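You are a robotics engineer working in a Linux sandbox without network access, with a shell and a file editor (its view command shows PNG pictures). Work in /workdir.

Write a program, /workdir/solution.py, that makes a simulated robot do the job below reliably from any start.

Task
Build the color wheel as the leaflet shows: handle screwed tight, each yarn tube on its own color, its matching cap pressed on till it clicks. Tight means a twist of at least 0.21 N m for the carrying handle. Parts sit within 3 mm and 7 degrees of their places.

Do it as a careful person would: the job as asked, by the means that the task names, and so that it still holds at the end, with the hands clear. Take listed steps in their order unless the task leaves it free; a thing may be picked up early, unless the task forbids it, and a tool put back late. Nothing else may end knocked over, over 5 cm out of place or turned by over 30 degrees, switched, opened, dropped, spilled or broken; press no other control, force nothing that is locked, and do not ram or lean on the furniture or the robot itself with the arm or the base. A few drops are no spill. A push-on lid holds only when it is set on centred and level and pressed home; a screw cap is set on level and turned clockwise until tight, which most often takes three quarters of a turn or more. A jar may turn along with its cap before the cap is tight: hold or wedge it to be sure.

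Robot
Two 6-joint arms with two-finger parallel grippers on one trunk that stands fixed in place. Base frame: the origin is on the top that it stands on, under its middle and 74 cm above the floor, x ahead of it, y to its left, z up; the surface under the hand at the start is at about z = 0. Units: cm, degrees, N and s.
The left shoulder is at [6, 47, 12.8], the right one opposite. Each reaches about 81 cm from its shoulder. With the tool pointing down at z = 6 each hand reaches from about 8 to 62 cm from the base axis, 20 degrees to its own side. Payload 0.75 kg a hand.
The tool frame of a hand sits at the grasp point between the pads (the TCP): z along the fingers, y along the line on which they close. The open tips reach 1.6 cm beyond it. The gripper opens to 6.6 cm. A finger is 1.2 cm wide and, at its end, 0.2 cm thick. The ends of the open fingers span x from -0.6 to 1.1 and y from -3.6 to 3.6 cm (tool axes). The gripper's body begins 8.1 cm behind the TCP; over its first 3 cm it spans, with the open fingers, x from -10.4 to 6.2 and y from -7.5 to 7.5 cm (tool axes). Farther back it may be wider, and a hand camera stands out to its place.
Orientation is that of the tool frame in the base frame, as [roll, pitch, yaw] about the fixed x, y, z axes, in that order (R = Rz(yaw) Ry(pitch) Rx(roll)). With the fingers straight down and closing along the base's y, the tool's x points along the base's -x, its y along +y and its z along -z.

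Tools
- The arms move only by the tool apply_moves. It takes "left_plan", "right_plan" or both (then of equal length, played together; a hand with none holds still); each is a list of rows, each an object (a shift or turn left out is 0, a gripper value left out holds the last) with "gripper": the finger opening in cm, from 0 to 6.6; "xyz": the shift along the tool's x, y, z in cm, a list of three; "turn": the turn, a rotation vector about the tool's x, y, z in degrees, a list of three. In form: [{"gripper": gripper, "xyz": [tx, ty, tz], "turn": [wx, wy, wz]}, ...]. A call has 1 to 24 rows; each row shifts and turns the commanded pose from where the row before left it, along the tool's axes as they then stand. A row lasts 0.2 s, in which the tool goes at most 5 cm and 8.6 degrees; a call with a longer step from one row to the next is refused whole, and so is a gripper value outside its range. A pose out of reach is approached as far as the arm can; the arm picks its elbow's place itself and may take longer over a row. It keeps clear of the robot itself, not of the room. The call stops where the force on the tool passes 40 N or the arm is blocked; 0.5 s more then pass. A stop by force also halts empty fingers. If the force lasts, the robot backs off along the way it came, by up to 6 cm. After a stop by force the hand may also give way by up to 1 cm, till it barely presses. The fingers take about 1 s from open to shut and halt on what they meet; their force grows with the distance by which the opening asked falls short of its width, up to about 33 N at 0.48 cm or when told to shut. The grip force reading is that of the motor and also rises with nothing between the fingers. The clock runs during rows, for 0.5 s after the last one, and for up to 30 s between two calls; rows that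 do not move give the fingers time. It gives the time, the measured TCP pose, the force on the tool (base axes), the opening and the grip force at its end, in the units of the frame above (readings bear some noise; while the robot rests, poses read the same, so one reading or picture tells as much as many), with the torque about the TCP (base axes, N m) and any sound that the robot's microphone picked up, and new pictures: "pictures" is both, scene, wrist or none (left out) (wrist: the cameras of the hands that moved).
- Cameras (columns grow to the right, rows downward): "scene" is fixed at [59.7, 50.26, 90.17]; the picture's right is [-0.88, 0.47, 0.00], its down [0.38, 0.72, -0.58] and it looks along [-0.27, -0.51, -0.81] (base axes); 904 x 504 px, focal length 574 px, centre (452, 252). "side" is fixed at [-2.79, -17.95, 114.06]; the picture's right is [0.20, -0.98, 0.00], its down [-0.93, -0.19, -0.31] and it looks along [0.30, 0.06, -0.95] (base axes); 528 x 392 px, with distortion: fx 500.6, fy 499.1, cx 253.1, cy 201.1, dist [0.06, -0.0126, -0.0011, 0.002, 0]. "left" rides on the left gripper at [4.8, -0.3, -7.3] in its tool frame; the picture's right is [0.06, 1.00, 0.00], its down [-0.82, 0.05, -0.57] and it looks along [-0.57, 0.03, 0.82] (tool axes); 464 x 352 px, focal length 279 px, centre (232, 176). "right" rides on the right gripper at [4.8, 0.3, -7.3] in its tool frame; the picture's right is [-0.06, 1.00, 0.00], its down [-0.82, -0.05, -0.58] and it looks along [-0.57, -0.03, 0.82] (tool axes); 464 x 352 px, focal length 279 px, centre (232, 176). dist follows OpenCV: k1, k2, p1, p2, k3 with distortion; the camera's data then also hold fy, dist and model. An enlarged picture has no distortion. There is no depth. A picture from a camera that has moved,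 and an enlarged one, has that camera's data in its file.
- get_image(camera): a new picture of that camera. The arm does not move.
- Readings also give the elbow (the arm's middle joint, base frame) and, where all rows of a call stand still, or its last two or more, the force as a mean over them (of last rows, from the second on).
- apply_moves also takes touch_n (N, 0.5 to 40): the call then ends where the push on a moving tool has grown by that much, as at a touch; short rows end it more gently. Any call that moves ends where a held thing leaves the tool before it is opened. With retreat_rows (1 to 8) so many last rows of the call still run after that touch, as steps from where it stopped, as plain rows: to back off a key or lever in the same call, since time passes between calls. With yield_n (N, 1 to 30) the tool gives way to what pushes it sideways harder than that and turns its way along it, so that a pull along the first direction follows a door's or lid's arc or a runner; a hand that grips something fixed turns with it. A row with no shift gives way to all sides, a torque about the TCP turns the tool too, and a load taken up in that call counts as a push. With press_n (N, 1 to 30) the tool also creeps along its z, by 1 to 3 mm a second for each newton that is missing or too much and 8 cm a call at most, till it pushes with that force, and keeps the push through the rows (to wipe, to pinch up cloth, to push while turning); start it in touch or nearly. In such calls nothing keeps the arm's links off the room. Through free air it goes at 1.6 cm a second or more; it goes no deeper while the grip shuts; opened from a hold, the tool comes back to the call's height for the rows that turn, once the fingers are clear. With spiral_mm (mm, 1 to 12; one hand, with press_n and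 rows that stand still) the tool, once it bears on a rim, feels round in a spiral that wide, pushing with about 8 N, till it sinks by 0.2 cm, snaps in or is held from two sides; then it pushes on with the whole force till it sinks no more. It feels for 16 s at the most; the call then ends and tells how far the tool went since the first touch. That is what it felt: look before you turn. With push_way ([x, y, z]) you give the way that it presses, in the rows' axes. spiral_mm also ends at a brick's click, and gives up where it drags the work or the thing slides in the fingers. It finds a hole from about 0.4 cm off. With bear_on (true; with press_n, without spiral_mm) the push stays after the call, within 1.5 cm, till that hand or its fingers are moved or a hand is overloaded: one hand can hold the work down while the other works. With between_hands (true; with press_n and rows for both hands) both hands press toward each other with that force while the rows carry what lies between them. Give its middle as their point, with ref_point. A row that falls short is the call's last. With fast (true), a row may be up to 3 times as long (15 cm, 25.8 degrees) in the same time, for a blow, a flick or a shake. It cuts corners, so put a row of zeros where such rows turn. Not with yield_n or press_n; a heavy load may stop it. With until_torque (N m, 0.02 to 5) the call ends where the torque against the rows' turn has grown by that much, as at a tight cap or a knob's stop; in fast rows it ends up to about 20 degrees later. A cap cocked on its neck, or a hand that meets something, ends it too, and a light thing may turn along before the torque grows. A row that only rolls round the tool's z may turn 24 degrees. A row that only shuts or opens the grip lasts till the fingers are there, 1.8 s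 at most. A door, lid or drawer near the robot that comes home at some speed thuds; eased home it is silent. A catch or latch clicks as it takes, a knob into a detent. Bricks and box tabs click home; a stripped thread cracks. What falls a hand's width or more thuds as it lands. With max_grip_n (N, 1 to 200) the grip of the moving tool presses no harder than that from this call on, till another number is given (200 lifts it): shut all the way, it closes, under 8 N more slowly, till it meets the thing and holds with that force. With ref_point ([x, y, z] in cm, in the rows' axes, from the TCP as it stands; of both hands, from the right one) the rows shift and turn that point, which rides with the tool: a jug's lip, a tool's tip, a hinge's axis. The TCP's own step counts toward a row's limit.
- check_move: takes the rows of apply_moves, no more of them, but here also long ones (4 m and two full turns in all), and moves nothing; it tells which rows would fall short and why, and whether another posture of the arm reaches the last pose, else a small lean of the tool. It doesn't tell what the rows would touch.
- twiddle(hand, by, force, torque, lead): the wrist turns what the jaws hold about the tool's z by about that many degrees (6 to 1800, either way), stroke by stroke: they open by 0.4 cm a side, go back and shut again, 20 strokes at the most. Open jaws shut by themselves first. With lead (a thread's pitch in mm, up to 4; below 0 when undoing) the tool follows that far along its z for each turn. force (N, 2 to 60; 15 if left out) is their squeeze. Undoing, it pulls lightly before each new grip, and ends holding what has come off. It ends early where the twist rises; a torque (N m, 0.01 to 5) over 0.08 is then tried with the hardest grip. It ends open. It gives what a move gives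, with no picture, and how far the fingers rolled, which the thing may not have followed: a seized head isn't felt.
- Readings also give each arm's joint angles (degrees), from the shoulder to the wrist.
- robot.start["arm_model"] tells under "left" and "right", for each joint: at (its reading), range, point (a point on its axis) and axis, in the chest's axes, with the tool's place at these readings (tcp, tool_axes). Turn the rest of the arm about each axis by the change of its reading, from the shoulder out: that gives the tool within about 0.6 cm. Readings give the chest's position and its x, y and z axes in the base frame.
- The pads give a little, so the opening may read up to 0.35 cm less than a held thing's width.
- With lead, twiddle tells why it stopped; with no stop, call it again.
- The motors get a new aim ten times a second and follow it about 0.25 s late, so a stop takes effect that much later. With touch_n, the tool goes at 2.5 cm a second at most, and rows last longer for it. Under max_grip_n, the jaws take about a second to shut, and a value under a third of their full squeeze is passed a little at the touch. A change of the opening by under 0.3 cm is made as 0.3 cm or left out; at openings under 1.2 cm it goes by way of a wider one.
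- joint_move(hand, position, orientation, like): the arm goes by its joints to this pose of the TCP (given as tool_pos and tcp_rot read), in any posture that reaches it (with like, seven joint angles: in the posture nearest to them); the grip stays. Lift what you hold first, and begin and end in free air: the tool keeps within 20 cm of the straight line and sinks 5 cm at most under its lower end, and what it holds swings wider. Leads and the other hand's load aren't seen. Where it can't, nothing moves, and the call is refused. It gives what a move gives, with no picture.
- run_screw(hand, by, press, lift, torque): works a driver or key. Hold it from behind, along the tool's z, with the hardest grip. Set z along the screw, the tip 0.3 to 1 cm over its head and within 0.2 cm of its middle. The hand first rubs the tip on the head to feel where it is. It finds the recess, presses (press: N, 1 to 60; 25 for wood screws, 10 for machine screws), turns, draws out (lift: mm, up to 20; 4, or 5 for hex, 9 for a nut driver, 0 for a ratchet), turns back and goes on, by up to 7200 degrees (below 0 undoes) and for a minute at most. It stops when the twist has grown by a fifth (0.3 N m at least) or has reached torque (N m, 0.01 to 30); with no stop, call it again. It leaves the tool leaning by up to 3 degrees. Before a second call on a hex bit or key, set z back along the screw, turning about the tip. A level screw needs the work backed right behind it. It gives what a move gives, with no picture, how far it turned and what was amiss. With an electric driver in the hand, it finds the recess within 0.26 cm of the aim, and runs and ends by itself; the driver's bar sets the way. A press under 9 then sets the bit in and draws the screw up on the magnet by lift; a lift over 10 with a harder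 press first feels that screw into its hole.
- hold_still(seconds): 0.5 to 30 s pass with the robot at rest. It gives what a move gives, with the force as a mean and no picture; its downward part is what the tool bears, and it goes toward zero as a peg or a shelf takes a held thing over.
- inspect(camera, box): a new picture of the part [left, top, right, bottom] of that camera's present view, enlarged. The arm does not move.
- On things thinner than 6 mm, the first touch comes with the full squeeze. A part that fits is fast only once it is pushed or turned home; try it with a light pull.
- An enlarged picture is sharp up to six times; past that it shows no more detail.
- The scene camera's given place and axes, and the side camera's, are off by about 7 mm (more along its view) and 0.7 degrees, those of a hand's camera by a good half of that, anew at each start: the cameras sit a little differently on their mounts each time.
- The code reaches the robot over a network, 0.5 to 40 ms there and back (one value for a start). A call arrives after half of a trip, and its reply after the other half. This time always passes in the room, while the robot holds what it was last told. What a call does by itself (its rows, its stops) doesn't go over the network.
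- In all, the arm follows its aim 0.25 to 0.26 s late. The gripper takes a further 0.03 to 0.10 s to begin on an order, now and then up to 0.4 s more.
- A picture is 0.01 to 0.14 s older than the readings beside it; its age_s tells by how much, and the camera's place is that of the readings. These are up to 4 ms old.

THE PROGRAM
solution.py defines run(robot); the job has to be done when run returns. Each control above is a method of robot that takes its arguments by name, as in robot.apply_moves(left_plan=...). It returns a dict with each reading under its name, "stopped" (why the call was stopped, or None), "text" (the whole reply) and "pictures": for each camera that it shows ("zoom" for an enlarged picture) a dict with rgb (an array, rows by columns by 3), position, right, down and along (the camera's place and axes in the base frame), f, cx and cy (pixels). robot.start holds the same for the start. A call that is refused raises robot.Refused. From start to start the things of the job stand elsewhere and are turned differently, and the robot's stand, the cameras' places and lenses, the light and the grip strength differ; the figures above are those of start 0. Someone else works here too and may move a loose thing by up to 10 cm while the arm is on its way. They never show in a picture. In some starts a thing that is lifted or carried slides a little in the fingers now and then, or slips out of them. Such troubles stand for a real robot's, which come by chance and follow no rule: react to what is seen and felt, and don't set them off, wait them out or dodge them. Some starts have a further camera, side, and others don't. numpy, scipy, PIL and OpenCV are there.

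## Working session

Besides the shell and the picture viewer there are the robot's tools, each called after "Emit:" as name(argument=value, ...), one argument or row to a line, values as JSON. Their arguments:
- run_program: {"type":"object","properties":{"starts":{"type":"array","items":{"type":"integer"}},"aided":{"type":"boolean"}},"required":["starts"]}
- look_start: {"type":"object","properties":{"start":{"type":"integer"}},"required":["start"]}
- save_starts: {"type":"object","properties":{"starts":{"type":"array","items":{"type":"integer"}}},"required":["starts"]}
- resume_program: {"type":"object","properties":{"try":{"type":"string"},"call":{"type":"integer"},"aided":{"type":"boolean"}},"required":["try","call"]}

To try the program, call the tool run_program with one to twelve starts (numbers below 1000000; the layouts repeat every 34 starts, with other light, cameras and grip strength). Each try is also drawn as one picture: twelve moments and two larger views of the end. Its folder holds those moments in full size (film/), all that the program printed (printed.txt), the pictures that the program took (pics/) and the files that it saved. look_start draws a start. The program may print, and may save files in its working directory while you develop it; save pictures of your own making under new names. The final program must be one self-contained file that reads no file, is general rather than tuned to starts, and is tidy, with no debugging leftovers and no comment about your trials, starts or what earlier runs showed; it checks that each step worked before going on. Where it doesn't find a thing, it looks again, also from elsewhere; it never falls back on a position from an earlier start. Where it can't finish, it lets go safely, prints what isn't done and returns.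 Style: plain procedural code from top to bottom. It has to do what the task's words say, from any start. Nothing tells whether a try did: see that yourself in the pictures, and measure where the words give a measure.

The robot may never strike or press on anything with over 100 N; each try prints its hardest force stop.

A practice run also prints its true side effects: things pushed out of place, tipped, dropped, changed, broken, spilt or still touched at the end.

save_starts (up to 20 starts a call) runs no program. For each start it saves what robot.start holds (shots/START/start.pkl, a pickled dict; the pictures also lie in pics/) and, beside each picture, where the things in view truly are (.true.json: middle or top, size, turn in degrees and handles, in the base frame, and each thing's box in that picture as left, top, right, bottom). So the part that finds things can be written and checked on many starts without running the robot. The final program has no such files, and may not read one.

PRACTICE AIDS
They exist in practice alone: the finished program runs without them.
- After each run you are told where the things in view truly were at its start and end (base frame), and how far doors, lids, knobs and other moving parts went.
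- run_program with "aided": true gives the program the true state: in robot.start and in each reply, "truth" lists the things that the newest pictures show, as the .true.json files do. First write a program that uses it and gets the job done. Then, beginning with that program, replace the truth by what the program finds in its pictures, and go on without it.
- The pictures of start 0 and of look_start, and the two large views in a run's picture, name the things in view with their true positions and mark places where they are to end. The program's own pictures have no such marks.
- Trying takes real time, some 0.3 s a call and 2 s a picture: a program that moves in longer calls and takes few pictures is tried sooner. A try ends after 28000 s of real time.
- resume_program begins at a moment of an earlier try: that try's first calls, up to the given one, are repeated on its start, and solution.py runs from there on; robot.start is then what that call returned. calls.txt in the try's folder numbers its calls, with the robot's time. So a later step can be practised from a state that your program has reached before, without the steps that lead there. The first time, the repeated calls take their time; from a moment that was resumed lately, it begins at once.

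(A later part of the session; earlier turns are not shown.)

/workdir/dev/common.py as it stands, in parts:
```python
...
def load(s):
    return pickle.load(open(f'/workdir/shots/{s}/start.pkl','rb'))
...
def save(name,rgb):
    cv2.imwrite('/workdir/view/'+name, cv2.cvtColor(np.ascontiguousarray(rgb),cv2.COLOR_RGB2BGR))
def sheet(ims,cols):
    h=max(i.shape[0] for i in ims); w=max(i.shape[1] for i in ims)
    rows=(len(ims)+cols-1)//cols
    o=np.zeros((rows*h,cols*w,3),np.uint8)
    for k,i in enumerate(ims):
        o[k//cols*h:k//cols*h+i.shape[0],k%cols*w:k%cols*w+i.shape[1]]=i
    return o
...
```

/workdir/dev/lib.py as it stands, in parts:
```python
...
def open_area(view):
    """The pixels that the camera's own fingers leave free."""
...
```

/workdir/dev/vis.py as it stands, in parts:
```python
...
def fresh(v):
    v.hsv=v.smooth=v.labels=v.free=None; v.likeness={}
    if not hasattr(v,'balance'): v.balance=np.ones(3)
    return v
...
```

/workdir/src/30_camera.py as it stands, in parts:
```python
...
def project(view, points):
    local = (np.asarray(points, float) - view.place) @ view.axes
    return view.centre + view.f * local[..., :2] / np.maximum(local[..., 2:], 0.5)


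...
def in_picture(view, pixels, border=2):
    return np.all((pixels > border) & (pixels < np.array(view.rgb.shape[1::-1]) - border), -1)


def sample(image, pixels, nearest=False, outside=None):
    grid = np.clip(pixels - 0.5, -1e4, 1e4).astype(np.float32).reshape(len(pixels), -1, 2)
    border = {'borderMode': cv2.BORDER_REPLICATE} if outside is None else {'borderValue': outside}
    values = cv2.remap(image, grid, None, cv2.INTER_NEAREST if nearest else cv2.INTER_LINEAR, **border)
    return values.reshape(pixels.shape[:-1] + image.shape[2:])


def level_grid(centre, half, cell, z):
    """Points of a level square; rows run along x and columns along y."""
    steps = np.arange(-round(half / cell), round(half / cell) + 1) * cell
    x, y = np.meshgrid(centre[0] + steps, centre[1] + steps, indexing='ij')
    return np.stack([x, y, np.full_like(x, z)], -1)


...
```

Emit:
run_program(
  starts=[35,36,39,44,48,50,54,56,58,62,64,65],
  aided=true,
)

```text
start 35: the program ran to its end; ended at 62 s after 55 calls; force stops 0; side effects: none; picture: runs/020_start35/film.png
truly, at the start (base frame, cm): color wheel base middle [34.6, 1.4, 4.3], turned -83.0 degrees; long spacer middle [45.3, -29.0, 2.9], turned -16.0 degrees; tube guide plate middle [23.0, -28.4, 2.1], turned 120.0 degrees; red yarn tube middle [26.4, 16.4, 5.6], turned -163.0 degrees; orange yarn tube middle [50.4, 20.6, 3.9], turned -18.0 degrees; yellow yarn tube middle [42.8, 42.5, 5.6], turned -98.0 degrees; green yarn tube middle [31.0, 28.7, 5.6], turned -99.0 degrees; blue yarn tube middle [27.4, 35.0, 5.6], turned -24.0 degrees; purple yarn tube middle [20.8, 35.2, 5.6], turned -109.0 degrees; carrying handle middle [39.6, -28.1, 2.3], turned 79.0 degrees; red tube cap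 middle [23.3, 22.5, 1.6], turned -90.0 degrees; orange tube cap middle [21.7, 27.5, 1.6], turned -52.0 degrees; yellow tube cap middle [42.0, 16.3, 1.6], turned 5.0 degrees; green tube cap middle [21.6, 44.8, 1.3], turned 62.0 degrees; blue tube cap middle [36.9, 18.4, 1.6], turned -78.0 degrees; purple tube cap middle [32.8, 37.6, 1.6], turned 142.0 degrees
truly, at the end (base frame, cm): color wheel base middle [34.6, 1.4, 4.3], turned -83.0 degrees; long spacer middle [45.3, -29.0, 2.9], turned -16.0 degrees; tube guide plate middle [23.0, -28.4, 2.1], turned 120.0 degrees; red yarn tube middle [26.4, 16.4, 5.6], turned -163.0 degrees; orange yarn tube middle [50.4, 20.6, 3.9], turned -18.0 degrees; yellow yarn tube middle [42.8, 42.5, 5.6], turned -98.0 degrees; green yarn tube middle [31.0, 28.7, 5.6], turned -99.0 degrees; blue yarn tube middle [27.4, 35.0, 5.6], turned -24.0 degrees; purple yarn tube middle [20.8, 35.2, 5.6], turned -109.0 degrees; carrying handle middle [39.6, -28.1, 2.3], turned 79.0 degrees; red tube cap middle [23.3, 22.5, 1.6], turned -90.0 degrees; orange tube cap middle [21.7, 27.5, 1.6], turned -52.0 degrees; yellow tube cap middle [42.0, 16.3, 1.6], turned 5.0 degrees; green tube cap middle [21.6, 44.8, 1.3], turned 62.0 degrees; blue tube cap middle [36.9, 18.4, 1.6], turned -78.0 degrees; purple tube cap middle [32.8, 37.6, 1.6], turned 142.0 degrees
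cal 16 [34.9  1.7  6.6] 2.0
survey 8 2.4 [array([0.18, 0.08, 0.49, 0.13, 0.16, 0.33]), array([0.27, 0.13, 0.42, 0.14, 0.07, 0.25])]

start 36: the program ran to its end; ended at 62 s after 55 calls; force stops 0; side effects: none; picture: runs/020_start36/film.png
truly, at the start (base frame, cm): color wheel base middle [29.3, -10.2, 4.3], turned 77.0 degrees; long spacer middle [23.4, -41.4, 2.9], turned -167.0 degrees; tube guide plate middle [38.7, -37.8, 2.4], turned 92.0 degrees; red yarn tube middle [35.2, 33.2, 5.6], turned -104.0 degrees; orange yarn tube middle [28.9, 33.9, 5.6], turned -110.0 degrees; yellow yarn tube middle [21.5, 19.8, 5.6], turned 131.0 degrees; green yarn tube middle [33.7, 1.4, 1.9], turned 173.0 degrees; blue yarn tube middle [52.9, 23.7, 1.3], turned -93.0 degrees; purple yarn tube middle [30.8, 12.1, 5.6], turned -102.0 degrees; carrying handle middle [18.9, -34.5, 1.8], turned 128.0 degrees; red tube cap middle [45.1, 7.6, 1.6], turned 31.0 degrees; orange tube cap middle [23.5, 13.1, 1.6], turned -86.0 degrees; yellow tube cap middle [24.1, 5.6, 1.5], turned 24.0 degrees; green tube cap middle [18.9, 32.3, 1.3], turned -7.0 degrees; blue tube cap middle [28.2, 17.4, 1.6], turned 165.0 degrees; purple tube cap middle [32.1, 22.9, 1.6], turned -99.0 degrees
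truly, at the end (base frame, cm): color wheel base middle [29.3, -10.2, 4.3], turned 77.0 degrees; long spacer middle [23.4, -41.4, 2.9], turned -167.0 degrees; tube guide plate middle [38.7, -37.8, 2.4], turned 92.0 degrees; red yarn tube middle [35.2, 33.2, 5.6], turned -104.0 degrees; orange yarn tube middle [28.9, 33.9, 5.6], turned -110.0 degrees; yellow yarn tube middle [21.5, 19.8, 5.6], turned 131.0 degrees; green yarn tube middle [33.7, 1.4, 1.9], turned 173.0 degrees; blue yarn tube middle [52.9, 23.7, 1.3], turned -93.0 degrees; purple yarn tube middle [30.8, 12.1, 5.6], turned -102.0 degrees; carrying handle middle [18.9, -34.5, 1.8], turned 128.0 degrees; red tube cap middle [45.1, 7.6, 1.6], turned 31.0 degrees; orange tube cap middle [23.5, 13.1, 1.6], turned -86.0 degrees; yellow tube cap middle [24.1, 5.6, 1.5], turned 24.0 degrees; green tube cap middle [18.9, 32.3, 1.3], turned -7.0 degrees; blue tube cap middle [28.2, 17.4, 1.6], turned 165.0 degrees; purple tube cap middle [32.1, 22.9, 1.6], turned -99.0 degrees
cal 16 [ 29.4 -10.2 166.9] 2.1
survey 8 2.5 [array([0.19, 0.13, 0.52, 0.12, 0.09, 0.33]), array([0.28, 0.24, 0.7 , 0.12, 0.29, 0.33])]

start 39: the program ran to its end; ended at 59 s after 55 calls; force stops 0; side effects: none; picture: runs/020_start39/film.png
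truly, at the start (base frame, cm): color wheel base middle [32.1, 9.5, 4.3], turned -95.0 degrees; long spacer middle [22.1, -4.6, 1.5], turned 0.0 degrees; tube guide plate middle [23.9, -28.3, 2.2], turned -137.0 degrees; red yarn tube middle [26.3, 58.9, 1.2], turned 180.0 degrees; orange yarn tube middle [22.8, 30.0, 5.6], turned -81.0 degrees; yellow yarn tube middle [45.0, 52.4, 5.6], turned 168.0 degrees; green yarn tube middle [17.9, 20.4, 1.3], turned -5.0 degrees; blue yarn tube middle [34.5, 51.6, 5.6], turned 154.0 degrees; purple yarn tube middle [53.4, 38.0, 1.2], turned -90.0 degrees; carrying handle middle [35.0, -12.6, 2.3], turned -24.0 degrees; red tube cap middle [37.5, 26.3, 1.6], turned 73.0 degrees; orange tube cap middle [19.2, 34.5, 1.3], turned 102.0 degrees; yellow tube cap middle [28.6, 37.5, 1.6], turned -113.0 degrees; green tube cap middle [20.7, 39.4, 1.6], turned -171.0 degrees; blue tube cap middle [20.5, 45.8, 1.6], turned -94.0 degrees; purple tube cap middle [32.8, 42.8, 1.6], turned -8.0 degrees
truly, at the end (base frame, cm): color wheel base middle [32.1, 9.5, 4.3], turned -95.0 degrees; long spacer middle [22.1, -4.6, 1.5], turned 0.0 degrees; tube guide plate middle [23.9, -28.3, 2.2], turned -137.0 degrees; red yarn tube middle [26.3, 58.9, 1.2], turned 180.0 degrees; orange yarn tube middle [22.8, 30.0, 5.6], turned -81.0 degrees; yellow yarn tube middle [45.0, 52.4, 5.6], turned 168.0 degrees; green yarn tube middle [17.9, 20.4, 1.3], turned -5.0 degrees; blue yarn tube middle [34.5, 51.6, 5.6], turned 154.0 degrees; purple yarn tube middle [53.4, 38.0, 1.2], turned -90.0 degrees; carrying handle middle [35.0, -12.6, 2.3], turned -24.0 degrees; red tube cap middle [37.5, 26.3, 1.6], turned 73.0 degrees; orange tube cap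 middle [19.2, 34.5, 1.3], turned 102.0 degrees; yellow tube cap middle [28.6, 37.5, 1.6], turned -113.0 degrees; green tube cap middle [20.7, 39.4, 1.6], turned -171.0 degrees; blue tube cap middle [20.5, 45.8, 1.6], turned -94.0 degrees; purple tube cap middle [32.8, 42.8, 1.6], turned -8.0 degrees
cal 16 [32.5  9.5 -4.9] 2.0
survey 8 2.4 [array([0.32, 0.08, 0.56, 0.05, 0.16, 0.33]), array([0.12, 0.15, 0.37, 0.16, 0.05, 0.42])]

start 44: the program ran to its end; ended at 61 s after 55 calls; force stops 0; side effects: none; picture: runs/020_start44/film.png
truly, at the start (base frame, cm): color wheel base middle [23.1, -4.3, 4.3], turned 95.0 degrees; long spacer middle [27.0, -44.8, 2.9], turned -9.0 degrees; tube guide plate middle [40.8, -41.7, 2.3], turned -1.0 degrees; red yarn tube middle [19.9, 29.5, 5.6], turned -177.0 degrees; orange yarn tube middle [24.2, 25.2, 5.6], turned -51.0 degrees; yellow yarn tube middle [30.4, 32.2, 5.6], turned -180.0 degrees; green yarn tube middle [50.3, 19.0, 4.3], turned -72.0 degrees; blue yarn tube middle [52.9, 36.6, 1.3], turned -87.0 degrees; purple yarn tube middle [30.3, 37.0, 5.6], turned 61.0 degrees; carrying handle middle [37.1, -23.9, 2.0], turned 54.0 degrees; red tube cap middle [26.7, 14.9, 1.6], turned -9.0 degrees; orange tube cap middle [29.0, 22.1, 1.6], turned 81.0 degrees; yellow tube cap middle [35.4, 12.9, 1.6], turned -29.0 degrees; green tube cap middle [19.3, 17.7, 1.4], turned 31.0 degrees; blue tube cap middle [42.5, 37.5, 1.6], turned 32.0 degrees; purple tube cap middle [23.0, 34.7, 1.6], turned 64.0 degrees
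truly, at the end (base frame, cm): color wheel base middle [23.1, -4.3, 4.3], turned 95.0 degrees; long spacer middle [27.0, -44.8, 2.9], turned -9.0 degrees; tube guide plate middle [40.8, -41.7, 2.3], turned -1.0 degrees; red yarn tube middle [19.9, 29.5, 5.6], turned -177.0 degrees; orange yarn tube middle [24.2, 25.2, 5.6], turned -51.0 degrees; yellow yarn tube middle [30.4, 32.2, 5.6], turned -180.0 degrees; green yarn tube middle [50.3, 19.0, 4.3], turned -72.0 degrees; blue yarn tube middle [52.9, 36.6, 1.3], turned -87.0 degrees; purple yarn tube middle [30.3, 37.0, 5.6], turned 61.0 degrees; carrying handle middle [37.1, -23.9, 2.0], turned 54.0 degrees; red tube cap middle [26.7, 14.9, 1.6], turned -9.0 degrees; orange tube cap middle [29.0, 22.1, 1.6], turned 81.0 degrees; yellow tube cap middle [35.4, 12.9, 1.6], turned -29.0 degrees; green tube cap middle [19.3, 17.7, 1.4], turned 31.0 degrees; blue tube cap middle [42.5, 37.5, 1.6], turned 32.0 degrees; purple tube cap middle [23.0, 34.7, 1.6], turned 64.0 degrees
cal 16 [  23.    -4.1 -174.5] 1.8
survey 8 2.3 [array([0.2 , 0.18, 0.59, 0.12, 0.13, 0.36]), array([0.29, 0.12, 0.41, 0.18, 0.11, 0.27])]

start 48: the program ran to its end; ended at 61 s after 55 calls; force stops 0; side effects: none; picture: runs/020_start48/film.png
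truly, at the start (base frame, cm): color wheel base middle [20.8, 9.3, 4.3], turned 102.0 degrees; long spacer middle [21.9, -4.6, 1.5], turned 174.0 degrees; tube guide plate middle [23.5, -28.5, 2.1], turned 29.0 degrees; red yarn tube middle [46.3, 39.8, 5.6], turned 85.0 degrees; orange yarn tube middle [36.0, 32.3, 5.6], turned -94.0 degrees; yellow yarn tube middle [35.9, 21.0, 1.3], turned 1.0 degrees; green yarn tube middle [43.0, 28.1, 5.6], turned -108.0 degrees; blue yarn tube middle [39.3, 59.2, 1.3], turned 2.0 degrees; purple yarn tube middle [29.5, 33.8, 5.6], turned 40.0 degrees; carrying handle middle [41.0, -21.0, 2.3], turned 66.0 degrees; red tube cap middle [29.2, 51.6, 1.6], turned 29.0 degrees; orange tube cap middle [29.3, 40.7, 1.6], turned -146.0 degrees; yellow tube cap middle [24.3, 27.5, 1.6], turned -28.0 degrees; green tube cap middle [23.1, 40.7, 1.6], turned -94.0 degrees; blue tube cap middle [22.1, 32.7, 1.6], turned -179.0 degrees; purple tube cap middle [23.0, 53.3, 1.6], turned -75.0 degrees
truly, at the end (base frame, cm): color wheel base middle [20.8, 9.3, 4.3], turned 102.0 degrees; long spacer middle [21.9, -4.6, 1.5], turned 174.0 degrees; tube guide plate middle [23.5, -28.5, 2.1], turned 29.0 degrees; red yarn tube middle [46.3, 39.8, 5.6], turned 85.0 degrees; orange yarn tube middle [36.0, 32.3, 5.6], turned -94.0 degrees; yellow yarn tube middle [35.9, 21.0, 1.3], turned 1.0 degrees; green yarn tube middle [43.0, 28.1, 5.6], turned -108.0 degrees; blue yarn tube middle [39.3, 59.2, 1.3], turned 2.0 degrees; purple yarn tube middle [29.5, 33.8, 5.6], turned 40.0 degrees; carrying handle middle [41.0, -21.0, 2.3], turned 66.0 degrees; red tube cap middle [29.2, 51.6, 1.6], turned 29.0 degrees; orange tube cap middle [29.3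, 40.7, 1.6], turned -146.0 degrees; yellow tube cap middle [24.3, 27.5, 1.6], turned -28.0 degrees; green tube cap middle [23.1, 40.7, 1.6], turned -94.0 degrees; blue tube cap middle [22.1, 32.7, 1.6], turned -179.0 degrees; purple tube cap middle [23.0, 53.3, 1.6], turned -75.0 degrees
cal 16 [  20.6    9.2 -167.9] 1.8
survey 8 2.3 [array([0.21, 0.11, 0.39, 0.17, 0.13, 0.24]), array([0.14, 0.26, 0.58, 0.06, 0.2 , 0.4 ])]

start 50: the program ran to its end; ended at 58 s after 55 calls; force stops 0; side effects: none; picture: runs/020_start50/film.png
truly, at the start (base frame, cm): color wheel base middle [26.9, -10.1, 4.3], turned -19.0 degrees; long spacer middle [30.1, -32.9, 2.9], turned -124.0 degrees; tube guide plate middle [34.7, -49.2, 2.6], turned -33.0 degrees; red yarn tube middle [50.6, 12.5, 4.3], turned -71.0 degrees; orange yarn tube middle [21.0, 17.6, 5.6], turned -68.0 degrees; yellow yarn tube middle [31.1, 28.1, 5.6], turned -78.0 degrees; green yarn tube middle [21.1, 10.8, 5.6], turned -136.0 degrees; blue yarn tube middle [33.2, 17.6, 5.6], turned -131.0 degrees; purple yarn tube middle [37.0, 8.4, 5.6], turned -170.0 degrees; carrying handle middle [36.7, -29.8, 2.3], turned -103.0 degrees; red tube cap middle [42.8, 34.5, 1.4], turned -171.0 degrees; orange tube cap middle [30.8, 6.5, 1.6], turned 1.0 degrees; yellow tube cap middle [26.2, 17.7, 1.6], turned 159.0 degrees; green tube cap middle [20.6, 34.0, 1.3], turned 79.0 degrees; blue tube cap middle [20.2, 23.5, 1.6], turned -109.0 degrees; purple tube cap middle [43.3, 7.1, 1.6], turned -86.0 degrees
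truly, at the end (base frame, cm): color wheel base middle [26.9, -10.1, 4.3], turned -19.0 degrees; long spacer middle [30.1, -32.9, 2.9], turned -124.0 degrees; tube guide plate middle [34.7, -49.2, 2.6], turned -33.0 degrees; red yarn tube middle [50.6, 12.5, 4.3], turned -71.0 degrees; orange yarn tube middle [21.0, 17.6, 5.6], turned -68.0 degrees; yellow yarn tube middle [31.1, 28.1, 5.6], turned -78.0 degrees; green yarn tube middle [21.1, 10.8, 5.6], turned -136.0 degrees; blue yarn tube middle [33.2, 17.6, 5.6], turned -131.0 degrees; purple yarn tube middle [37.0, 8.4, 5.6], turned -170.0 degrees; carrying handle middle [36.7, -29.8, 2.3], turned -103.0 degrees; red tube cap middle [42.8, 34.5, 1.4], turned -171.0 degrees; orange tube cap middle [30.8, 6.5, 1.6], turned 1.0 degrees; yellow tube cap middle [26.2, 17.7, 1.6], turned 159.0 degrees; green tube cap middle [20.6, 34.0, 1.3], turned 79.0 degrees; blue tube cap middle [20.2, 23.5, 1.6], turned -109.0 degrees; purple tube cap middle [43.3, 7.1, 1.6], turned -86.0 degrees
cal 16 [ 27.1 -10.3  70.2] 2.0
survey 8 2.4 [array([0.17, 0.09, 0.45, 0.14, 0.12, 0.24]), array([0.27, 0.13, 0.45, 0.13, 0.19, 0.3 ])]

start 54: the program ran to its end; ended at 62 s after 55 calls; force stops 0; side effects: none; picture: runs/020_start54/film.png
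truly, at the start (base frame, cm): color wheel base middle [28.4, -11.8, 4.3], turned 90.0 degrees; long spacer middle [45.0, -39.1, 2.9], turned -66.0 degrees; tube guide plate middle [33.9, -43.9, 2.6], turned -87.0 degrees; red yarn tube middle [22.4, 14.9, 5.6], turned -42.0 degrees; orange yarn tube middle [28.9, 18.3, 5.6], turned -146.0 degrees; yellow yarn tube middle [24.3, 40.5, 1.2], turned -179.0 degrees; green yarn tube middle [51.6, 18.5, 1.2], turned -74.0 degrees; blue yarn tube middle [12.5, 10.0, 1.2], turned -91.0 degrees; purple yarn tube middle [45.2, 1.2, 1.2], turned -3.0 degrees; carrying handle middle [20.3, -37.6, 2.2], turned -90.0 degrees; red tube cap middle [31.0, 5.1, 1.3], turned -47.0 degrees; orange tube cap middle [42.3, 33.3, 1.6], turned -98.0 degrees; yellow tube cap middle [31.4, 34.5, 1.4], turned 14.0 degrees; green tube cap middle [28.5, 11.4, 1.6], turned 35.0 degrees; blue tube cap middle [18.9, 34.8, 1.2], turned -164.0 degrees; purple tube cap middle [25.1, 29.6, 1.6], turned 75.0 degrees
truly, at the end (base frame, cm): color wheel base middle [28.4, -11.8, 4.3], turned 90.0 degrees; long spacer middle [45.0, -39.1, 2.9], turned -66.0 degrees; tube guide plate middle [33.9, -43.9, 2.6], turned -87.0 degrees; red yarn tube middle [22.4, 14.9, 5.6], turned -42.0 degrees; orange yarn tube middle [28.9, 18.3, 5.6], turned -146.0 degrees; yellow yarn tube middle [24.3, 40.5, 1.2], turned -179.0 degrees; green yarn tube middle [51.6, 18.5, 1.2], turned -74.0 degrees; blue yarn tube middle [12.5, 10.0, 1.2], turned -91.0 degrees; purple yarn tube middle [45.2, 1.2, 1.2], turned -3.0 degrees; carrying handle middle [20.3, -37.6, 2.2], turned -90.0 degrees; red tube cap middle [31.0, 5.1, 1.3], turned -47.0 degrees; orange tube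 cap middle [42.3, 33.3, 1.6], turned -98.0 degrees; yellow tube cap middle [31.4, 34.5, 1.4], turned 14.0 degrees; green tube cap middle [28.5, 11.4, 1.6], turned 35.0 degrees; blue tube cap middle [18.9, 34.8, 1.2], turned -164.0 degrees; purple tube cap middle [25.1, 29.6, 1.6], turned 75.0 degrees
cal 16 [  28.6  -11.7 -180. ] 1.9
survey 8 2.4 [array([0.24, 0.11, 0.38, 0.08, 0.1 , 0.19]), array([0.28, 0.12, 0.52, 0.19, 0.23, 0.32])]

start 56: the program ran to its end; ended at 61 s after 55 calls; force stops 0; side effects: none; picture: runs/020_start56/film.png
truly, at the start (base frame, cm): color wheel base middle [27.7, -13.5, 4.3], turned -2.0 degrees; long spacer middle [21.5, -29.8, 2.9], turned 171.0 degrees; tube guide plate middle [36.1, -49.4, 2.6], turned -80.0 degrees; red yarn tube middle [21.0, 0.4, 1.3], turned -3.0 degrees; orange yarn tube middle [30.6, 23.4, 5.6], turned 90.0 degrees; yellow yarn tube middle [49.0, 40.2, 1.2], turned 161.0 degrees; green yarn tube middle [51.7, 33.6, 1.3], turned 96.0 degrees; blue yarn tube middle [33.2, -0.5, 1.7], turned -174.0 degrees; purple yarn tube middle [40.1, 6.9, 5.6], turned 48.0 degrees; carrying handle middle [31.2, -33.4, 2.3], turned 83.0 degrees; red tube cap middle [20.1, 9.3, 1.6], turned -14.0 degrees; orange tube cap middle [39.8, 31.4, 1.6], turned -150.0 degrees; yellow tube cap middle [32.0, 32.9, 1.6], turned 140.0 degrees; green tube cap middle [32.2, 10.5, 1.6], turned -28.0 degrees; blue tube cap middle [20.1, 30.8, 1.6], turned 53.0 degrees; purple tube cap middle [21.2, 24.9, 1.6], turned -70.0 degrees
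truly, at the end (base frame, cm): color wheel base middle [27.7, -13.5, 4.3], turned -2.0 degrees; long spacer middle [21.5, -29.8, 2.9], turned 171.0 degrees; tube guide plate middle [36.1, -49.4, 2.6], turned -80.0 degrees; red yarn tube middle [21.0, 0.4, 1.3], turned -3.0 degrees; orange yarn tube middle [30.6, 23.4, 5.6], turned 90.0 degrees; yellow yarn tube middle [49.0, 40.2, 1.2], turned 161.0 degrees; green yarn tube middle [51.7, 33.6, 1.3], turned 96.0 degrees; blue yarn tube middle [33.2, -0.5, 1.7], turned -174.0 degrees; purple yarn tube middle [40.1, 6.9, 5.6], turned 48.0 degrees; carrying handle middle [31.2, -33.4, 2.3], turned 83.0 degrees; red tube cap middle [20.1, 9.3, 1.6], turned -14.0 degrees; orange tube cap middle [39.8, 31.4, 1.6], turned -150.0 degrees; yellow tube cap middle [32.0, 32.9, 1.6], turned 140.0 degrees; green tube cap middle [32.2, 10.5, 1.6], turned -28.0 degrees; blue tube cap middle [20.1, 30.8, 1.6], turned 53.0 degrees; purple tube cap middle [21.2, 24.9, 1.6], turned -70.0 degrees
cal 16 [ 27.4 -13.5  87.8] 1.9
survey 8 2.4 [array([0.22, 0.12, 0.43, 0.06, 0.11, 0.26]), array([0.2 , 0.18, 0.49, 0.13, 0.13, 0.31])]

start 58: the program ran to its end; ended at 60 s after 55 calls; force stops 0; side effects: none; picture: runs/020_start58/film.png
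truly, at the start (base frame, cm): color wheel base middle [32.8, -8.3, 4.3], turned 97.0 degrees; long spacer middle [16.3, -24.7, 1.5], turned -91.0 degrees; tube guide plate middle [40.4, -43.9, 2.3], turned -23.0 degrees; red yarn tube middle [37.8, 38.4, 5.6], turned -144.0 degrees; orange yarn tube middle [13.8, 13.7, 1.3], turned 92.0 degrees; yellow yarn tube middle [26.0, 38.7, 5.6], turned 28.0 degrees; green yarn tube middle [30.7, 27.5, 5.6], turned 136.0 degrees; blue yarn tube middle [29.1, 43.8, 1.3], turned -178.0 degrees; purple yarn tube middle [43.2, 38.4, 5.6], turned -95.0 degrees; carrying handle middle [45.7, -24.2, 2.2], turned 7.0 degrees; red tube cap middle [46.6, 16.0, 1.6], turned 72.0 degrees; orange tube cap middle [24.7, 21.4, 1.6], turned -1.0 degrees; yellow tube cap middle [21.8, 11.3, 1.6], turned 7.0 degrees; green tube cap middle [20.0, 31.7, 1.6], turned -23.0 degrees; blue tube cap middle [20.3, 37.1, 1.6], turned 113.0 degrees; purple tube cap middle [32.0, 17.1, 1.6], turned -79.0 degrees
truly, at the end (base frame, cm): color wheel base middle [32.8, -8.3, 4.3], turned 97.0 degrees; long spacer middle [16.3, -24.7, 1.5], turned -91.0 degrees; tube guide plate middle [40.4, -43.9, 2.3], turned -23.0 degrees; red yarn tube middle [37.8, 38.4, 5.6], turned -144.0 degrees; orange yarn tube middle [13.8, 13.7, 1.3], turned 92.0 degrees; yellow yarn tube middle [26.0, 38.7, 5.6], turned 28.0 degrees; green yarn tube middle [30.7, 27.5, 5.6], turned 136.0 degrees; blue yarn tube middle [29.1, 43.8, 1.3], turned -178.0 degrees; purple yarn tube middle [43.2, 38.4, 5.6], turned -95.0 degrees; carrying handle middle [45.7, -24.2, 2.2], turned 7.0 degrees; red tube cap middle [46.6, 16.0, 1.6], turned 72.0 degrees; orange tube cap middle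 [24.7, 21.4, 1.6], turned -1.0 degrees; yellow tube cap middle [21.8, 11.3, 1.6], turned 7.0 degrees; green tube cap middle [20.0, 31.7, 1.6], turned -23.0 degrees; blue tube cap middle [20.3, 37.1, 1.6], turned 113.0 degrees; purple tube cap middle [32.0, 17.1, 1.6], turned -79.0 degrees
cal 16 [  33.2   -8.7 -173.1] 1.9
survey 8 2.4 [array([0.26, 0.11, 0.48, 0.18, 0.07, 0.31]), array([0.27, 0.21, 0.63, 0.13, 0.26, 0.24])]

start 62: the program ran to its end; ended at 63 s after 55 calls; force stops 0; side effects: none; picture: runs/020_start62/film.png
truly, at the start (base frame, cm): color wheel base middle [31.4, -9.8, 4.3], turned -93.0 degrees; long spacer middle [31.9, -23.9, 1.5], turned -175.0 degrees; tube guide plate middle [37.5, -47.4, 2.6], turned 11.0 degrees; red yarn tube middle [50.0, 7.6, 4.3], turned -86.0 degrees; orange yarn tube middle [22.0, 26.0, 5.6], turned -28.0 degrees; yellow yarn tube middle [24.3, 15.3, 5.6], turned 100.0 degrees; green yarn tube middle [28.8, 16.9, 5.6], turned -12.0 degrees; blue yarn tube middle [38.5, 31.9, 5.6], turned 130.0 degrees; purple yarn tube middle [52.9, 19.8, 1.2], turned -90.0 degrees; carrying handle middle [22.1, -28.9, 2.2], turned -6.0 degrees; red tube cap middle [43.9, 32.9, 1.6], turned -13.0 degrees; orange tube cap middle [28.2, 22.5, 1.6], turned 90.0 degrees; yellow tube cap middle [29.3, 32.9, 1.6], turned 140.0 degrees; green tube cap middle [20.8, 7.2, 1.6], turned -48.0 degrees; blue tube cap middle [39.0, 6.7, 1.6], turned 155.0 degrees; purple tube cap middle [18.8, 19.3, 1.3], turned 132.0 degrees
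truly, at the end (base frame, cm): color wheel base middle [31.4, -9.8, 4.3], turned -93.0 degrees; long spacer middle [31.9, -23.9, 1.5], turned -175.0 degrees; tube guide plate middle [37.5, -47.4, 2.6], turned 11.0 degrees; red yarn tube middle [50.0, 7.6, 4.3], turned -86.0 degrees; orange yarn tube middle [22.0, 26.0, 5.6], turned -28.0 degrees; yellow yarn tube middle [24.3, 15.3, 5.6], turned 100.0 degrees; green yarn tube middle [28.8, 16.9, 5.6], turned -12.0 degrees; blue yarn tube middle [38.5, 31.9, 5.6], turned 130.0 degrees; purple yarn tube middle [52.9, 19.8, 1.2], turned -90.0 degrees; carrying handle middle [22.1, -28.9, 2.2], turned -6.0 degrees; red tube cap middle [43.9, 32.9, 1.6], turned -13.0 degrees; orange tube cap middle [28.2, 22.5, 1.6], turned 90.0 degrees; yellow tube cap middle [29.3, 32.9, 1.6], turned 140.0 degrees; green tube cap middle [20.8, 7.2, 1.6], turned -48.0 degrees; blue tube cap middle [39.0, 6.7, 1.6], turned 155.0 degrees; purple tube cap middle [18.8, 19.3, 1.3], turned 132.0 degrees
cal 16 [31.5 -9.9 -2.7] 1.9
survey 8 2.3 [array([0.22, 0.13, 0.49, 0.09, 0.06, 0.32]), array([0.22, 0.18, 0.56, 0.05, 0.11, 0.23])]

start 64: the program ran to its end; ended at 62 s after 55 calls; force stops 0; side effects: none; picture: runs/020_start64/film.png
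truly, at the start (base frame, cm): color wheel base middle [32.0, -14.6, 4.3], turned -5.0 degrees; long spacer middle [20.9, -33.2, 2.9], turned 44.0 degrees; tube guide plate middle [27.7, -48.5, 2.4], turned -1.0 degrees; red yarn tube middle [40.9, 28.1, 5.6], turned 23.0 degrees; orange yarn tube middle [52.5, 19.2, 1.2], turned 91.0 degrees; yellow yarn tube middle [24.2, -4.0, 1.3], turned 156.0 degrees; green yarn tube middle [13.0, 24.5, 1.2], turned 90.0 degrees; blue yarn tube middle [32.8, 16.2, 5.6], turned 85.0 degrees; purple yarn tube middle [33.1, 20.9, 5.6], turned -14.0 degrees; carrying handle middle [49.3, -37.7, 1.5], turned 23.0 degrees; red tube cap middle [23.3, 7.5, 1.6], turned -90.0 degrees; orange tube cap middle [26.4, 28.2, 1.6], turned -90.0 degrees; yellow tube cap middle [42.7, 2.5, 1.6], turned -73.0 degrees; green tube cap middle [21.7, 15.0, 1.6], turned 105.0 degrees; blue tube cap middle [47.8, 25.0, 1.3], turned -168.0 degrees; purple tube cap middle [34.1, 27.3, 1.6], turned -55.0 degrees
truly, at the end (base frame, cm): color wheel base middle [32.0, -14.6, 4.3], turned -5.0 degrees; long spacer middle [20.9, -33.2, 2.9], turned 44.0 degrees; tube guide plate middle [27.7, -48.5, 2.4], turned -1.0 degrees; red yarn tube middle [40.9, 28.1, 5.6], turned 23.0 degrees; orange yarn tube middle [52.5, 19.2, 1.2], turned 91.0 degrees; yellow yarn tube middle [24.2, -4.0, 1.3], turned 156.0 degrees; green yarn tube middle [13.0, 24.5, 1.2], turned 90.0 degrees; blue yarn tube middle [32.8, 16.2, 5.6], turned 85.0 degrees; purple yarn tube middle [33.1, 20.9, 5.6], turned -14.0 degrees; carrying handle middle [49.3, -37.7, 1.5], turned 23.0 degrees; red tube cap middle [23.3, 7.5, 1.6], turned -90.0 degrees; orange tube cap middle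 [26.4, 28.2, 1.6], turned -90.0 degrees; yellow tube cap middle [42.7, 2.5, 1.6], turned -73.0 degrees; green tube cap middle [21.7, 15.0, 1.6], turned 105.0 degrees; blue tube cap middle [47.8, 25.0, 1.3], turned -168.0 degrees; purple tube cap middle [34.1, 27.3, 1.6], turned -55.0 degrees
cal 16 [ 32.6 -14.4  85.6] 1.9
survey 8 2.4 [array([0.21, 0.18, 0.54, 0.12, 0.17, 0.37]), array([0.16, 0.06, 0.35, 0.1 , 0.14, 0.32])]

start 65: the program ran to its end; ended at 62 s after 55 calls; force stops 0; side effects: none; picture: runs/020_start65/film.png
truly, at the start (base frame, cm): color wheel base middle [19.5, -7.1, 4.3], turned -166.0 degrees; long spacer middle [27.2, -39.4, 2.9], turned 115.0 degrees; tube guide plate middle [39.5, -44.7, 2.5], turned -94.0 degrees; red yarn tube middle [31.0, 44.2, 1.2], turned -180.0 degrees; orange yarn tube middle [29.6, 13.2, 5.6], turned -140.0 degrees; yellow yarn tube middle [31.2, 20.4, 5.6], turned 175.0 degrees; green yarn tube middle [32.3, 5.8, 1.3], turned 6.0 degrees; blue yarn tube middle [15.0, 30.3, 1.3], turned 90.0 degrees; purple yarn tube middle [53.6, 37.2, 1.3], turned 88.0 degrees; carrying handle middle [45.3, -27.3, 2.3], turned -88.0 degrees; red tube cap middle [22.1, 37.3, 1.6], turned -66.0 degrees; orange tube cap middle [33.0, 33.7, 1.6], turned 129.0 degrees; yellow tube cap middle [38.0, 39.7, 1.3], turned -36.0 degrees; green tube cap middle [23.6, 22.6, 1.6], turned -37.0 degrees; blue tube cap middle [43.0, 12.3, 1.6], turned 29.0 degrees; purple tube cap middle [27.2, 30.6, 1.6], turned 77.0 degrees
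truly, at the end (base frame, cm): color wheel base middle [19.5, -7.1, 4.3], turned -166.0 degrees; long spacer middle [27.2, -39.4, 2.9], turned 115.0 degrees; tube guide plate middle [39.5, -44.7, 2.5], turned -94.0 degrees; red yarn tube middle [31.0, 44.2, 1.2], turned -180.0 degrees; orange yarn tube middle [29.6, 13.2, 5.6], turned -140.0 degrees; yellow yarn tube middle [31.2, 20.4, 5.6], turned 175.0 degrees; green yarn tube middle [32.3, 5.8, 1.3], turned 6.0 degrees; blue yarn tube middle [15.0, 30.3, 1.3], turned 90.0 degrees; purple yarn tube middle [53.6, 37.2, 1.3], turned 88.0 degrees; carrying handle middle [45.3, -27.3, 2.3], turned -88.0 degrees; red tube cap middle [22.1, 37.3, 1.6], turned -66.0 degrees; orange tube cap middle [33.0, 33.7, 1.6], turned 129.0 degrees; yellow tube cap middle [38.0, 39.7, 1.3], turned -36.0 degrees; green tube cap middle [23.6, 22.6, 1.6], turned -37.0 degrees; blue tube cap middle [43.0, 12.3, 1.6], turned 29.0 degrees; purple tube cap middle [27.2, 30.6, 1.6], turned 77.0 degrees
cal 16 [ 19.6  -7.1 -75.4] 1.8
survey 8 2.2 [array([0.19, 0.12, 0.46, 0.13, 0.12, 0.4 ]), array([0.22, 0.12, 0.54, 0.17, 0.11, 0.3 ])]
```

```bash
cd /workdir/dev; cat >> vis.py <<'E'
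def survey(s,run='020'):
    import glob
    return pickle.load(open(glob.glob(f'/workdir/runs/{run}_start{s}/survey.pkl')[0],'rb'))
SS=[35,36,39,44,48,50,54,56,58,62,64,65]
E
python - <<'E'
from vis import *
for s in SS:
    D=survey(s); T=D['truth']
    print(s,[(k,v['centre'],v['size'],v['yaw'],v['tilt']) for k,v in T.items() if 'board' in k or not any(w in k for w in('tube','wheel','spacer','handle'))])
cm.save('s1.png',cm.sheet([v.rgb for s in (44,54) for v in survey(s)['views']],4))
E
```

```text
35 []
36 []
39 []
44 []
48 []
50 []
54 []
56 []
58 []
62 []
64 []
65 []
```

View /workdir/view/s1.png

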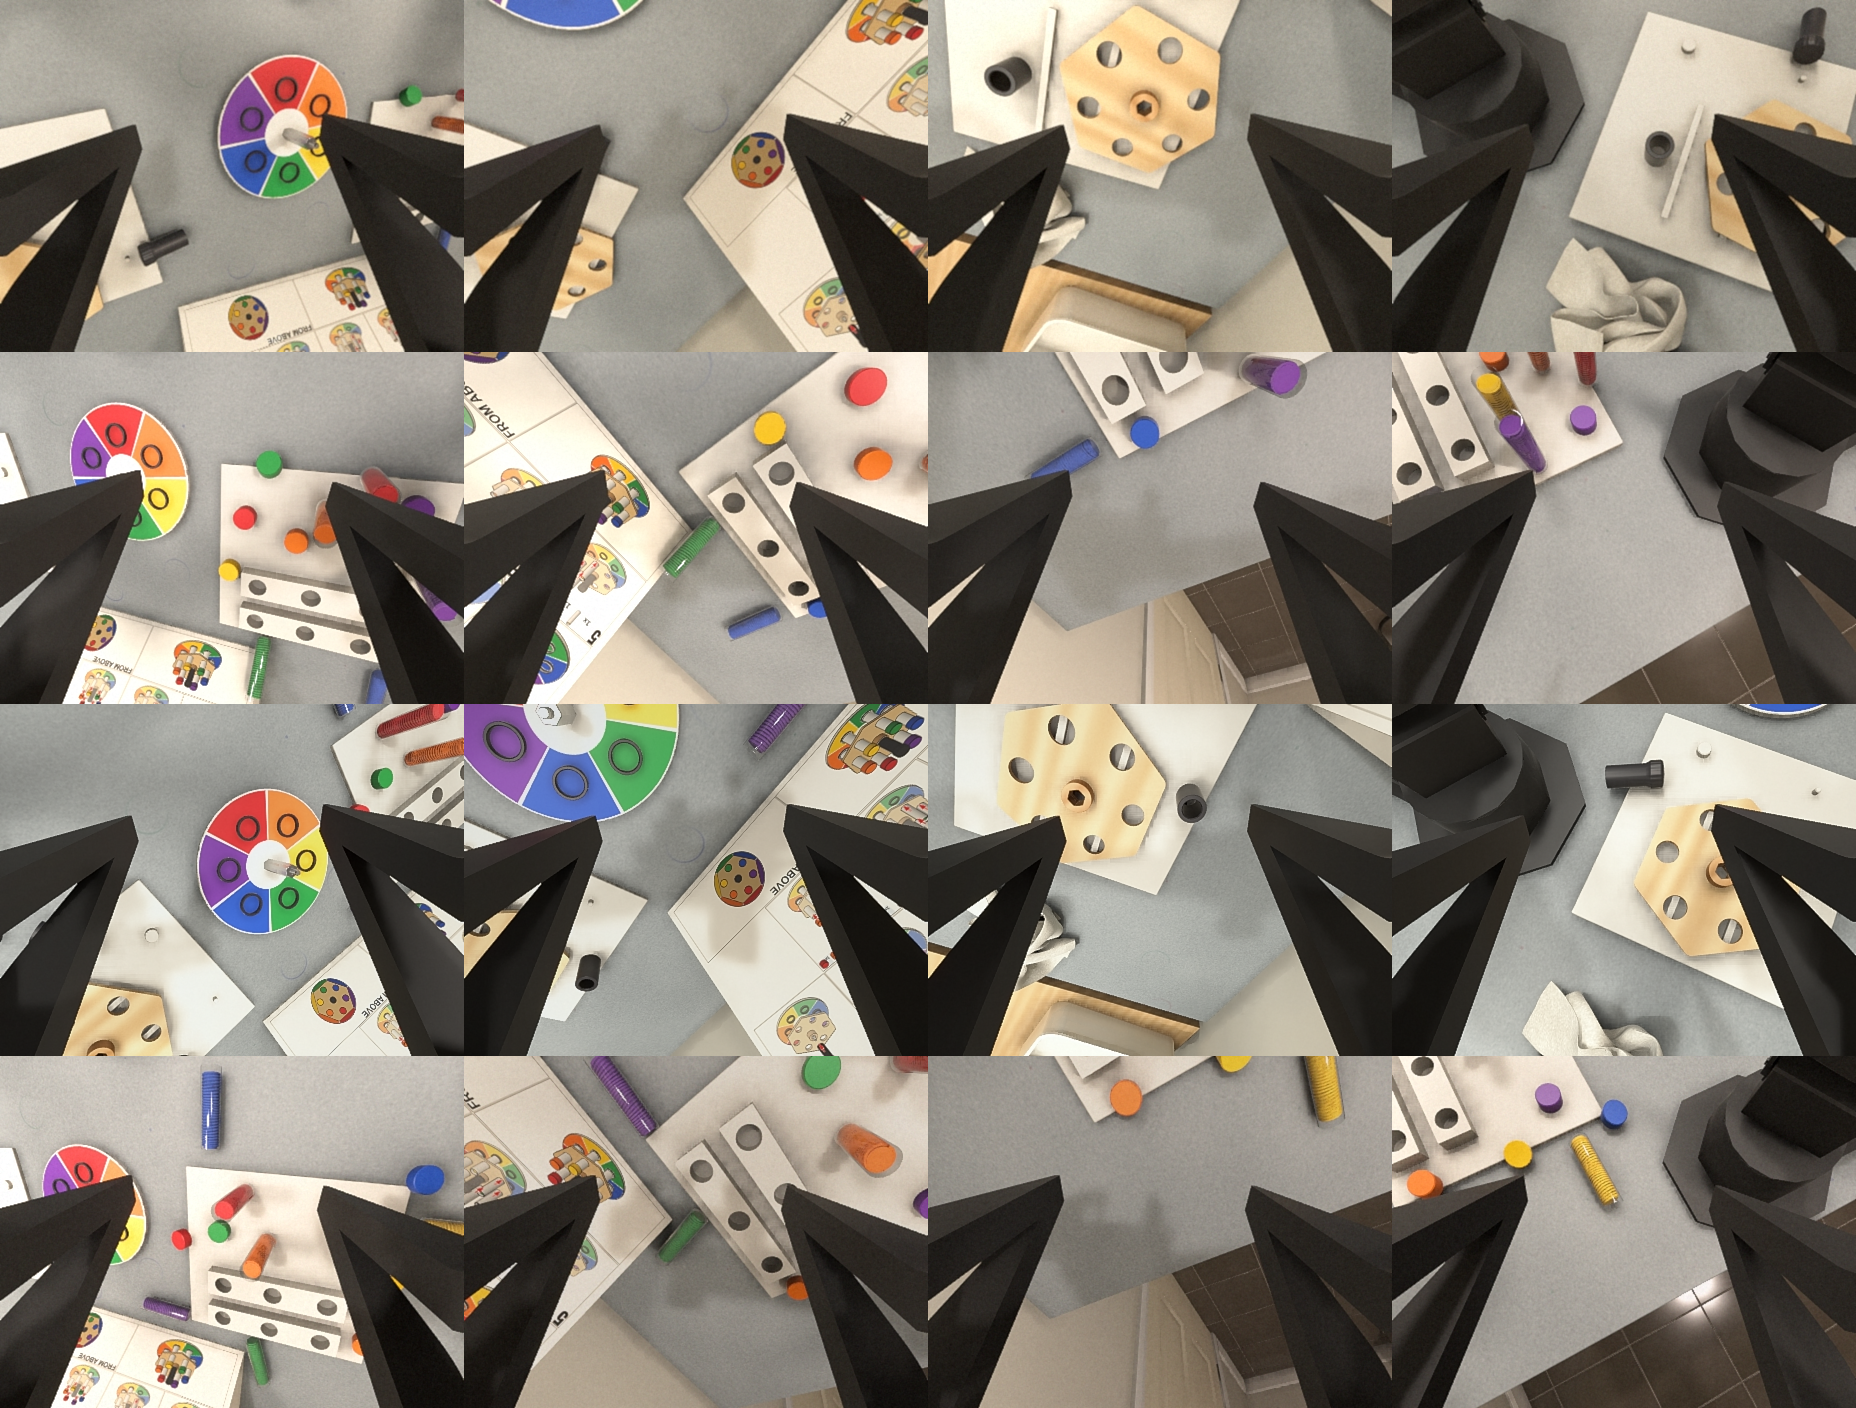

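```bash
cd /workdir/dev; cat > m1.py <<'E'
from vis import *
import sys
def mosaic(views,pts):
    acc=[];
    for v in views:
        px=project(v,pts); ok=in_picture(v,px)&(sample(cv2.erode(open_area(v),np.ones((7,7))),px,True,0)>0)&(((pts-v.place)@v.axes[:,2])>5)
        im=sample(v.rgb,px).astype(float); im[~ok]=np.nan; acc.append(im)
    return np.array(acc)
def grid(im,pts,step=5):
    im=np.nan_to_num(im).astype(np.uint8).copy()
    return im
if __name__=='__main__':
    import warnings; warnings.simplefilter('ignore')
    ims=[]
    for s,c in ((44,(36,25)),(54,(34,20)),(48,(36,40))):
        D=survey(s); V=[fresh(v) for v in D['views']+D['cal']]
        for z in (0.8,2.8):
            pts=level_grid(c,20,0.07,z); m=np.nanmedian(mosaic(V[4:8]+V[8:16],pts),0); im=grid(m,pts)
            for k in range(0,41,5):
                i=int(k/0.07); im[min(i,570),::4]=255; im[::4,min(i,570)]=255
            ims.append(im)
    cm.save('s1.png',cm.sheet(ims[::2]+ims[1::2],3))
E
python m1.py
```

```text
(no output)
```

View /workdir/view/s1.png

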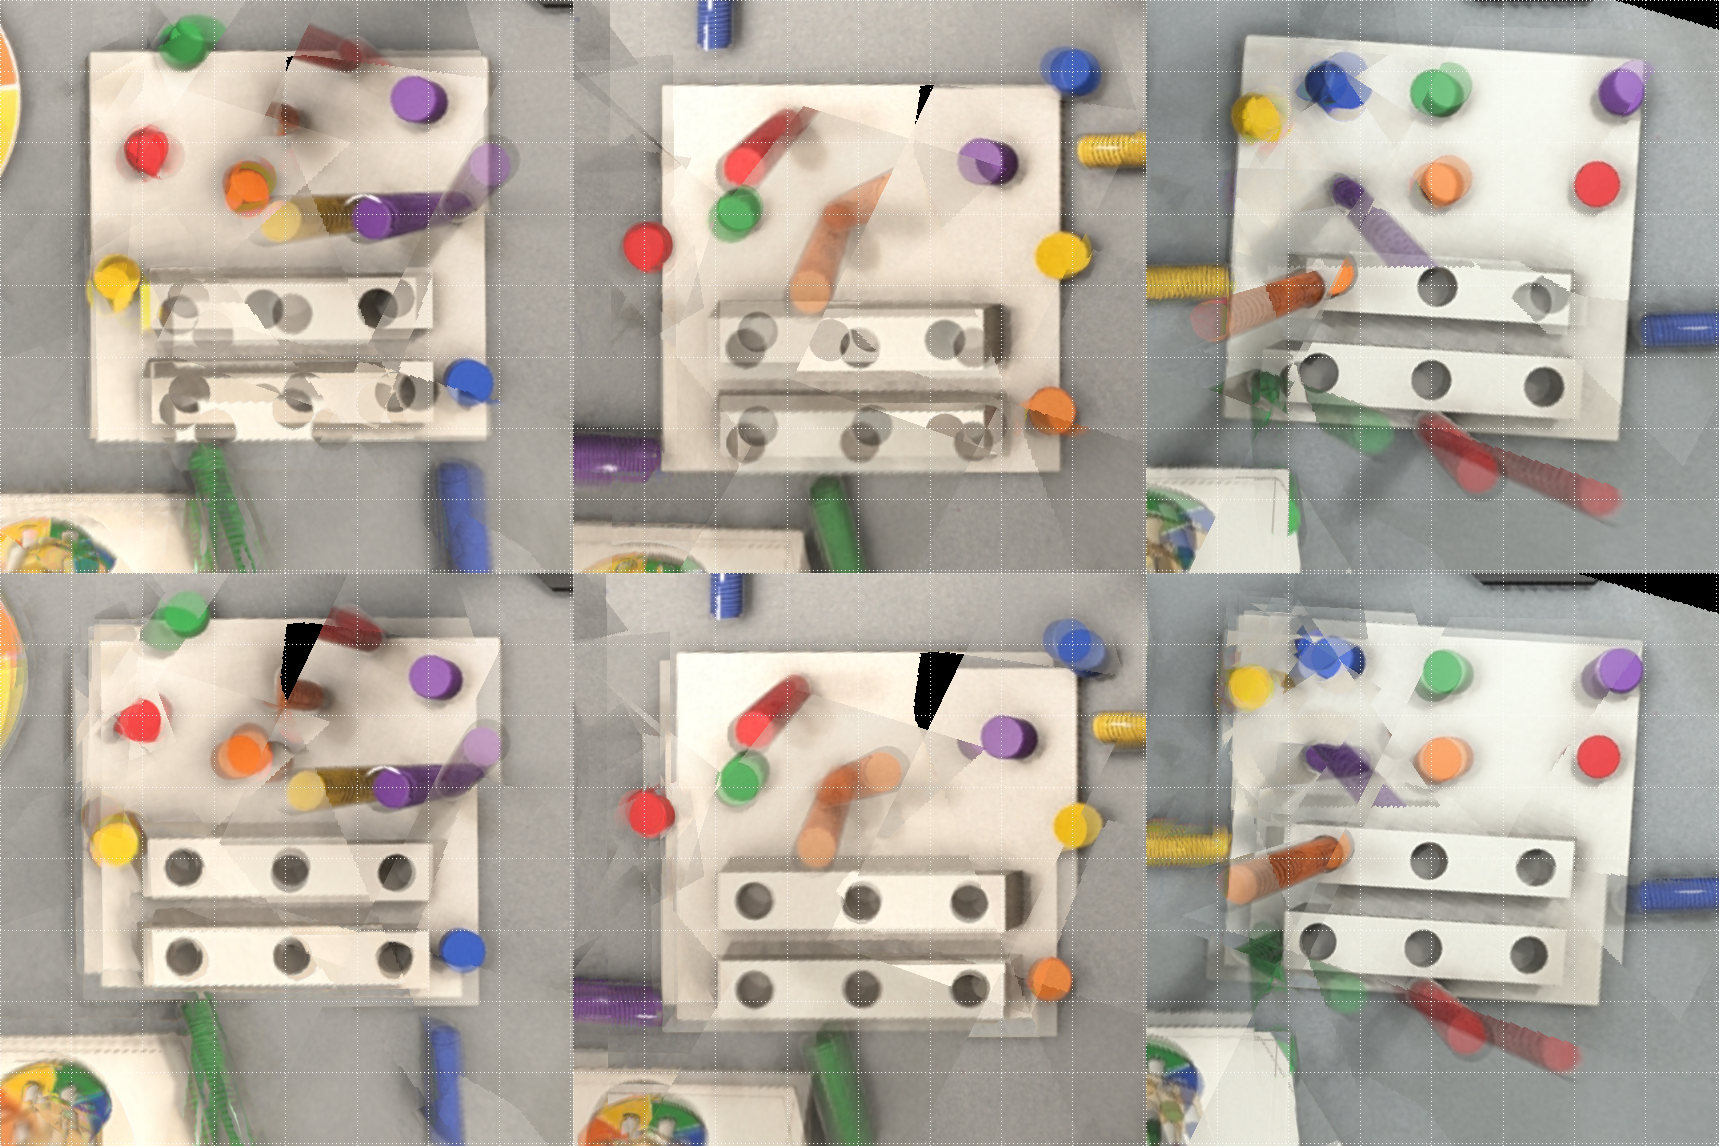

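```bash
cd /workdir/dev; cat > m2.py <<'E'
from m1 import *
import warnings; warnings.simplefilter('ignore')
ims=[]
for s,c in ((44,(34,-37)),(54,(34,-37)),(36,(30,-37))):
    D=survey(s); V=[fresh(v) for v in D['views']+D['cal']]
    pts=level_grid(c,20,0.07,0.8); m=np.nanmedian(mosaic(V[0:4]+V[16:],pts),0); ims.append(grid(m,pts))
D=survey(44); V=[fresh(v) for v in D['views']+D['cal']]
for lean in (30,35,40):
    g=level_grid((0,0),26,0.091,0)   # rows: down the sheet
    pts=np.array([50.5,0,0])+(-g[...,0:1]+22)*np.array([np.sin(np.radians(lean)),0,np.cos(np.radians(lean))])+g[...,1:2]*np.array([0,-1,0])
    m=np.nanmean(mosaic(V,pts),0); ims.append(grid(m,pts))
cm.save('s1.png',cm.sheet(ims,3))
E
python m2.py
```

```text
(no output)
```

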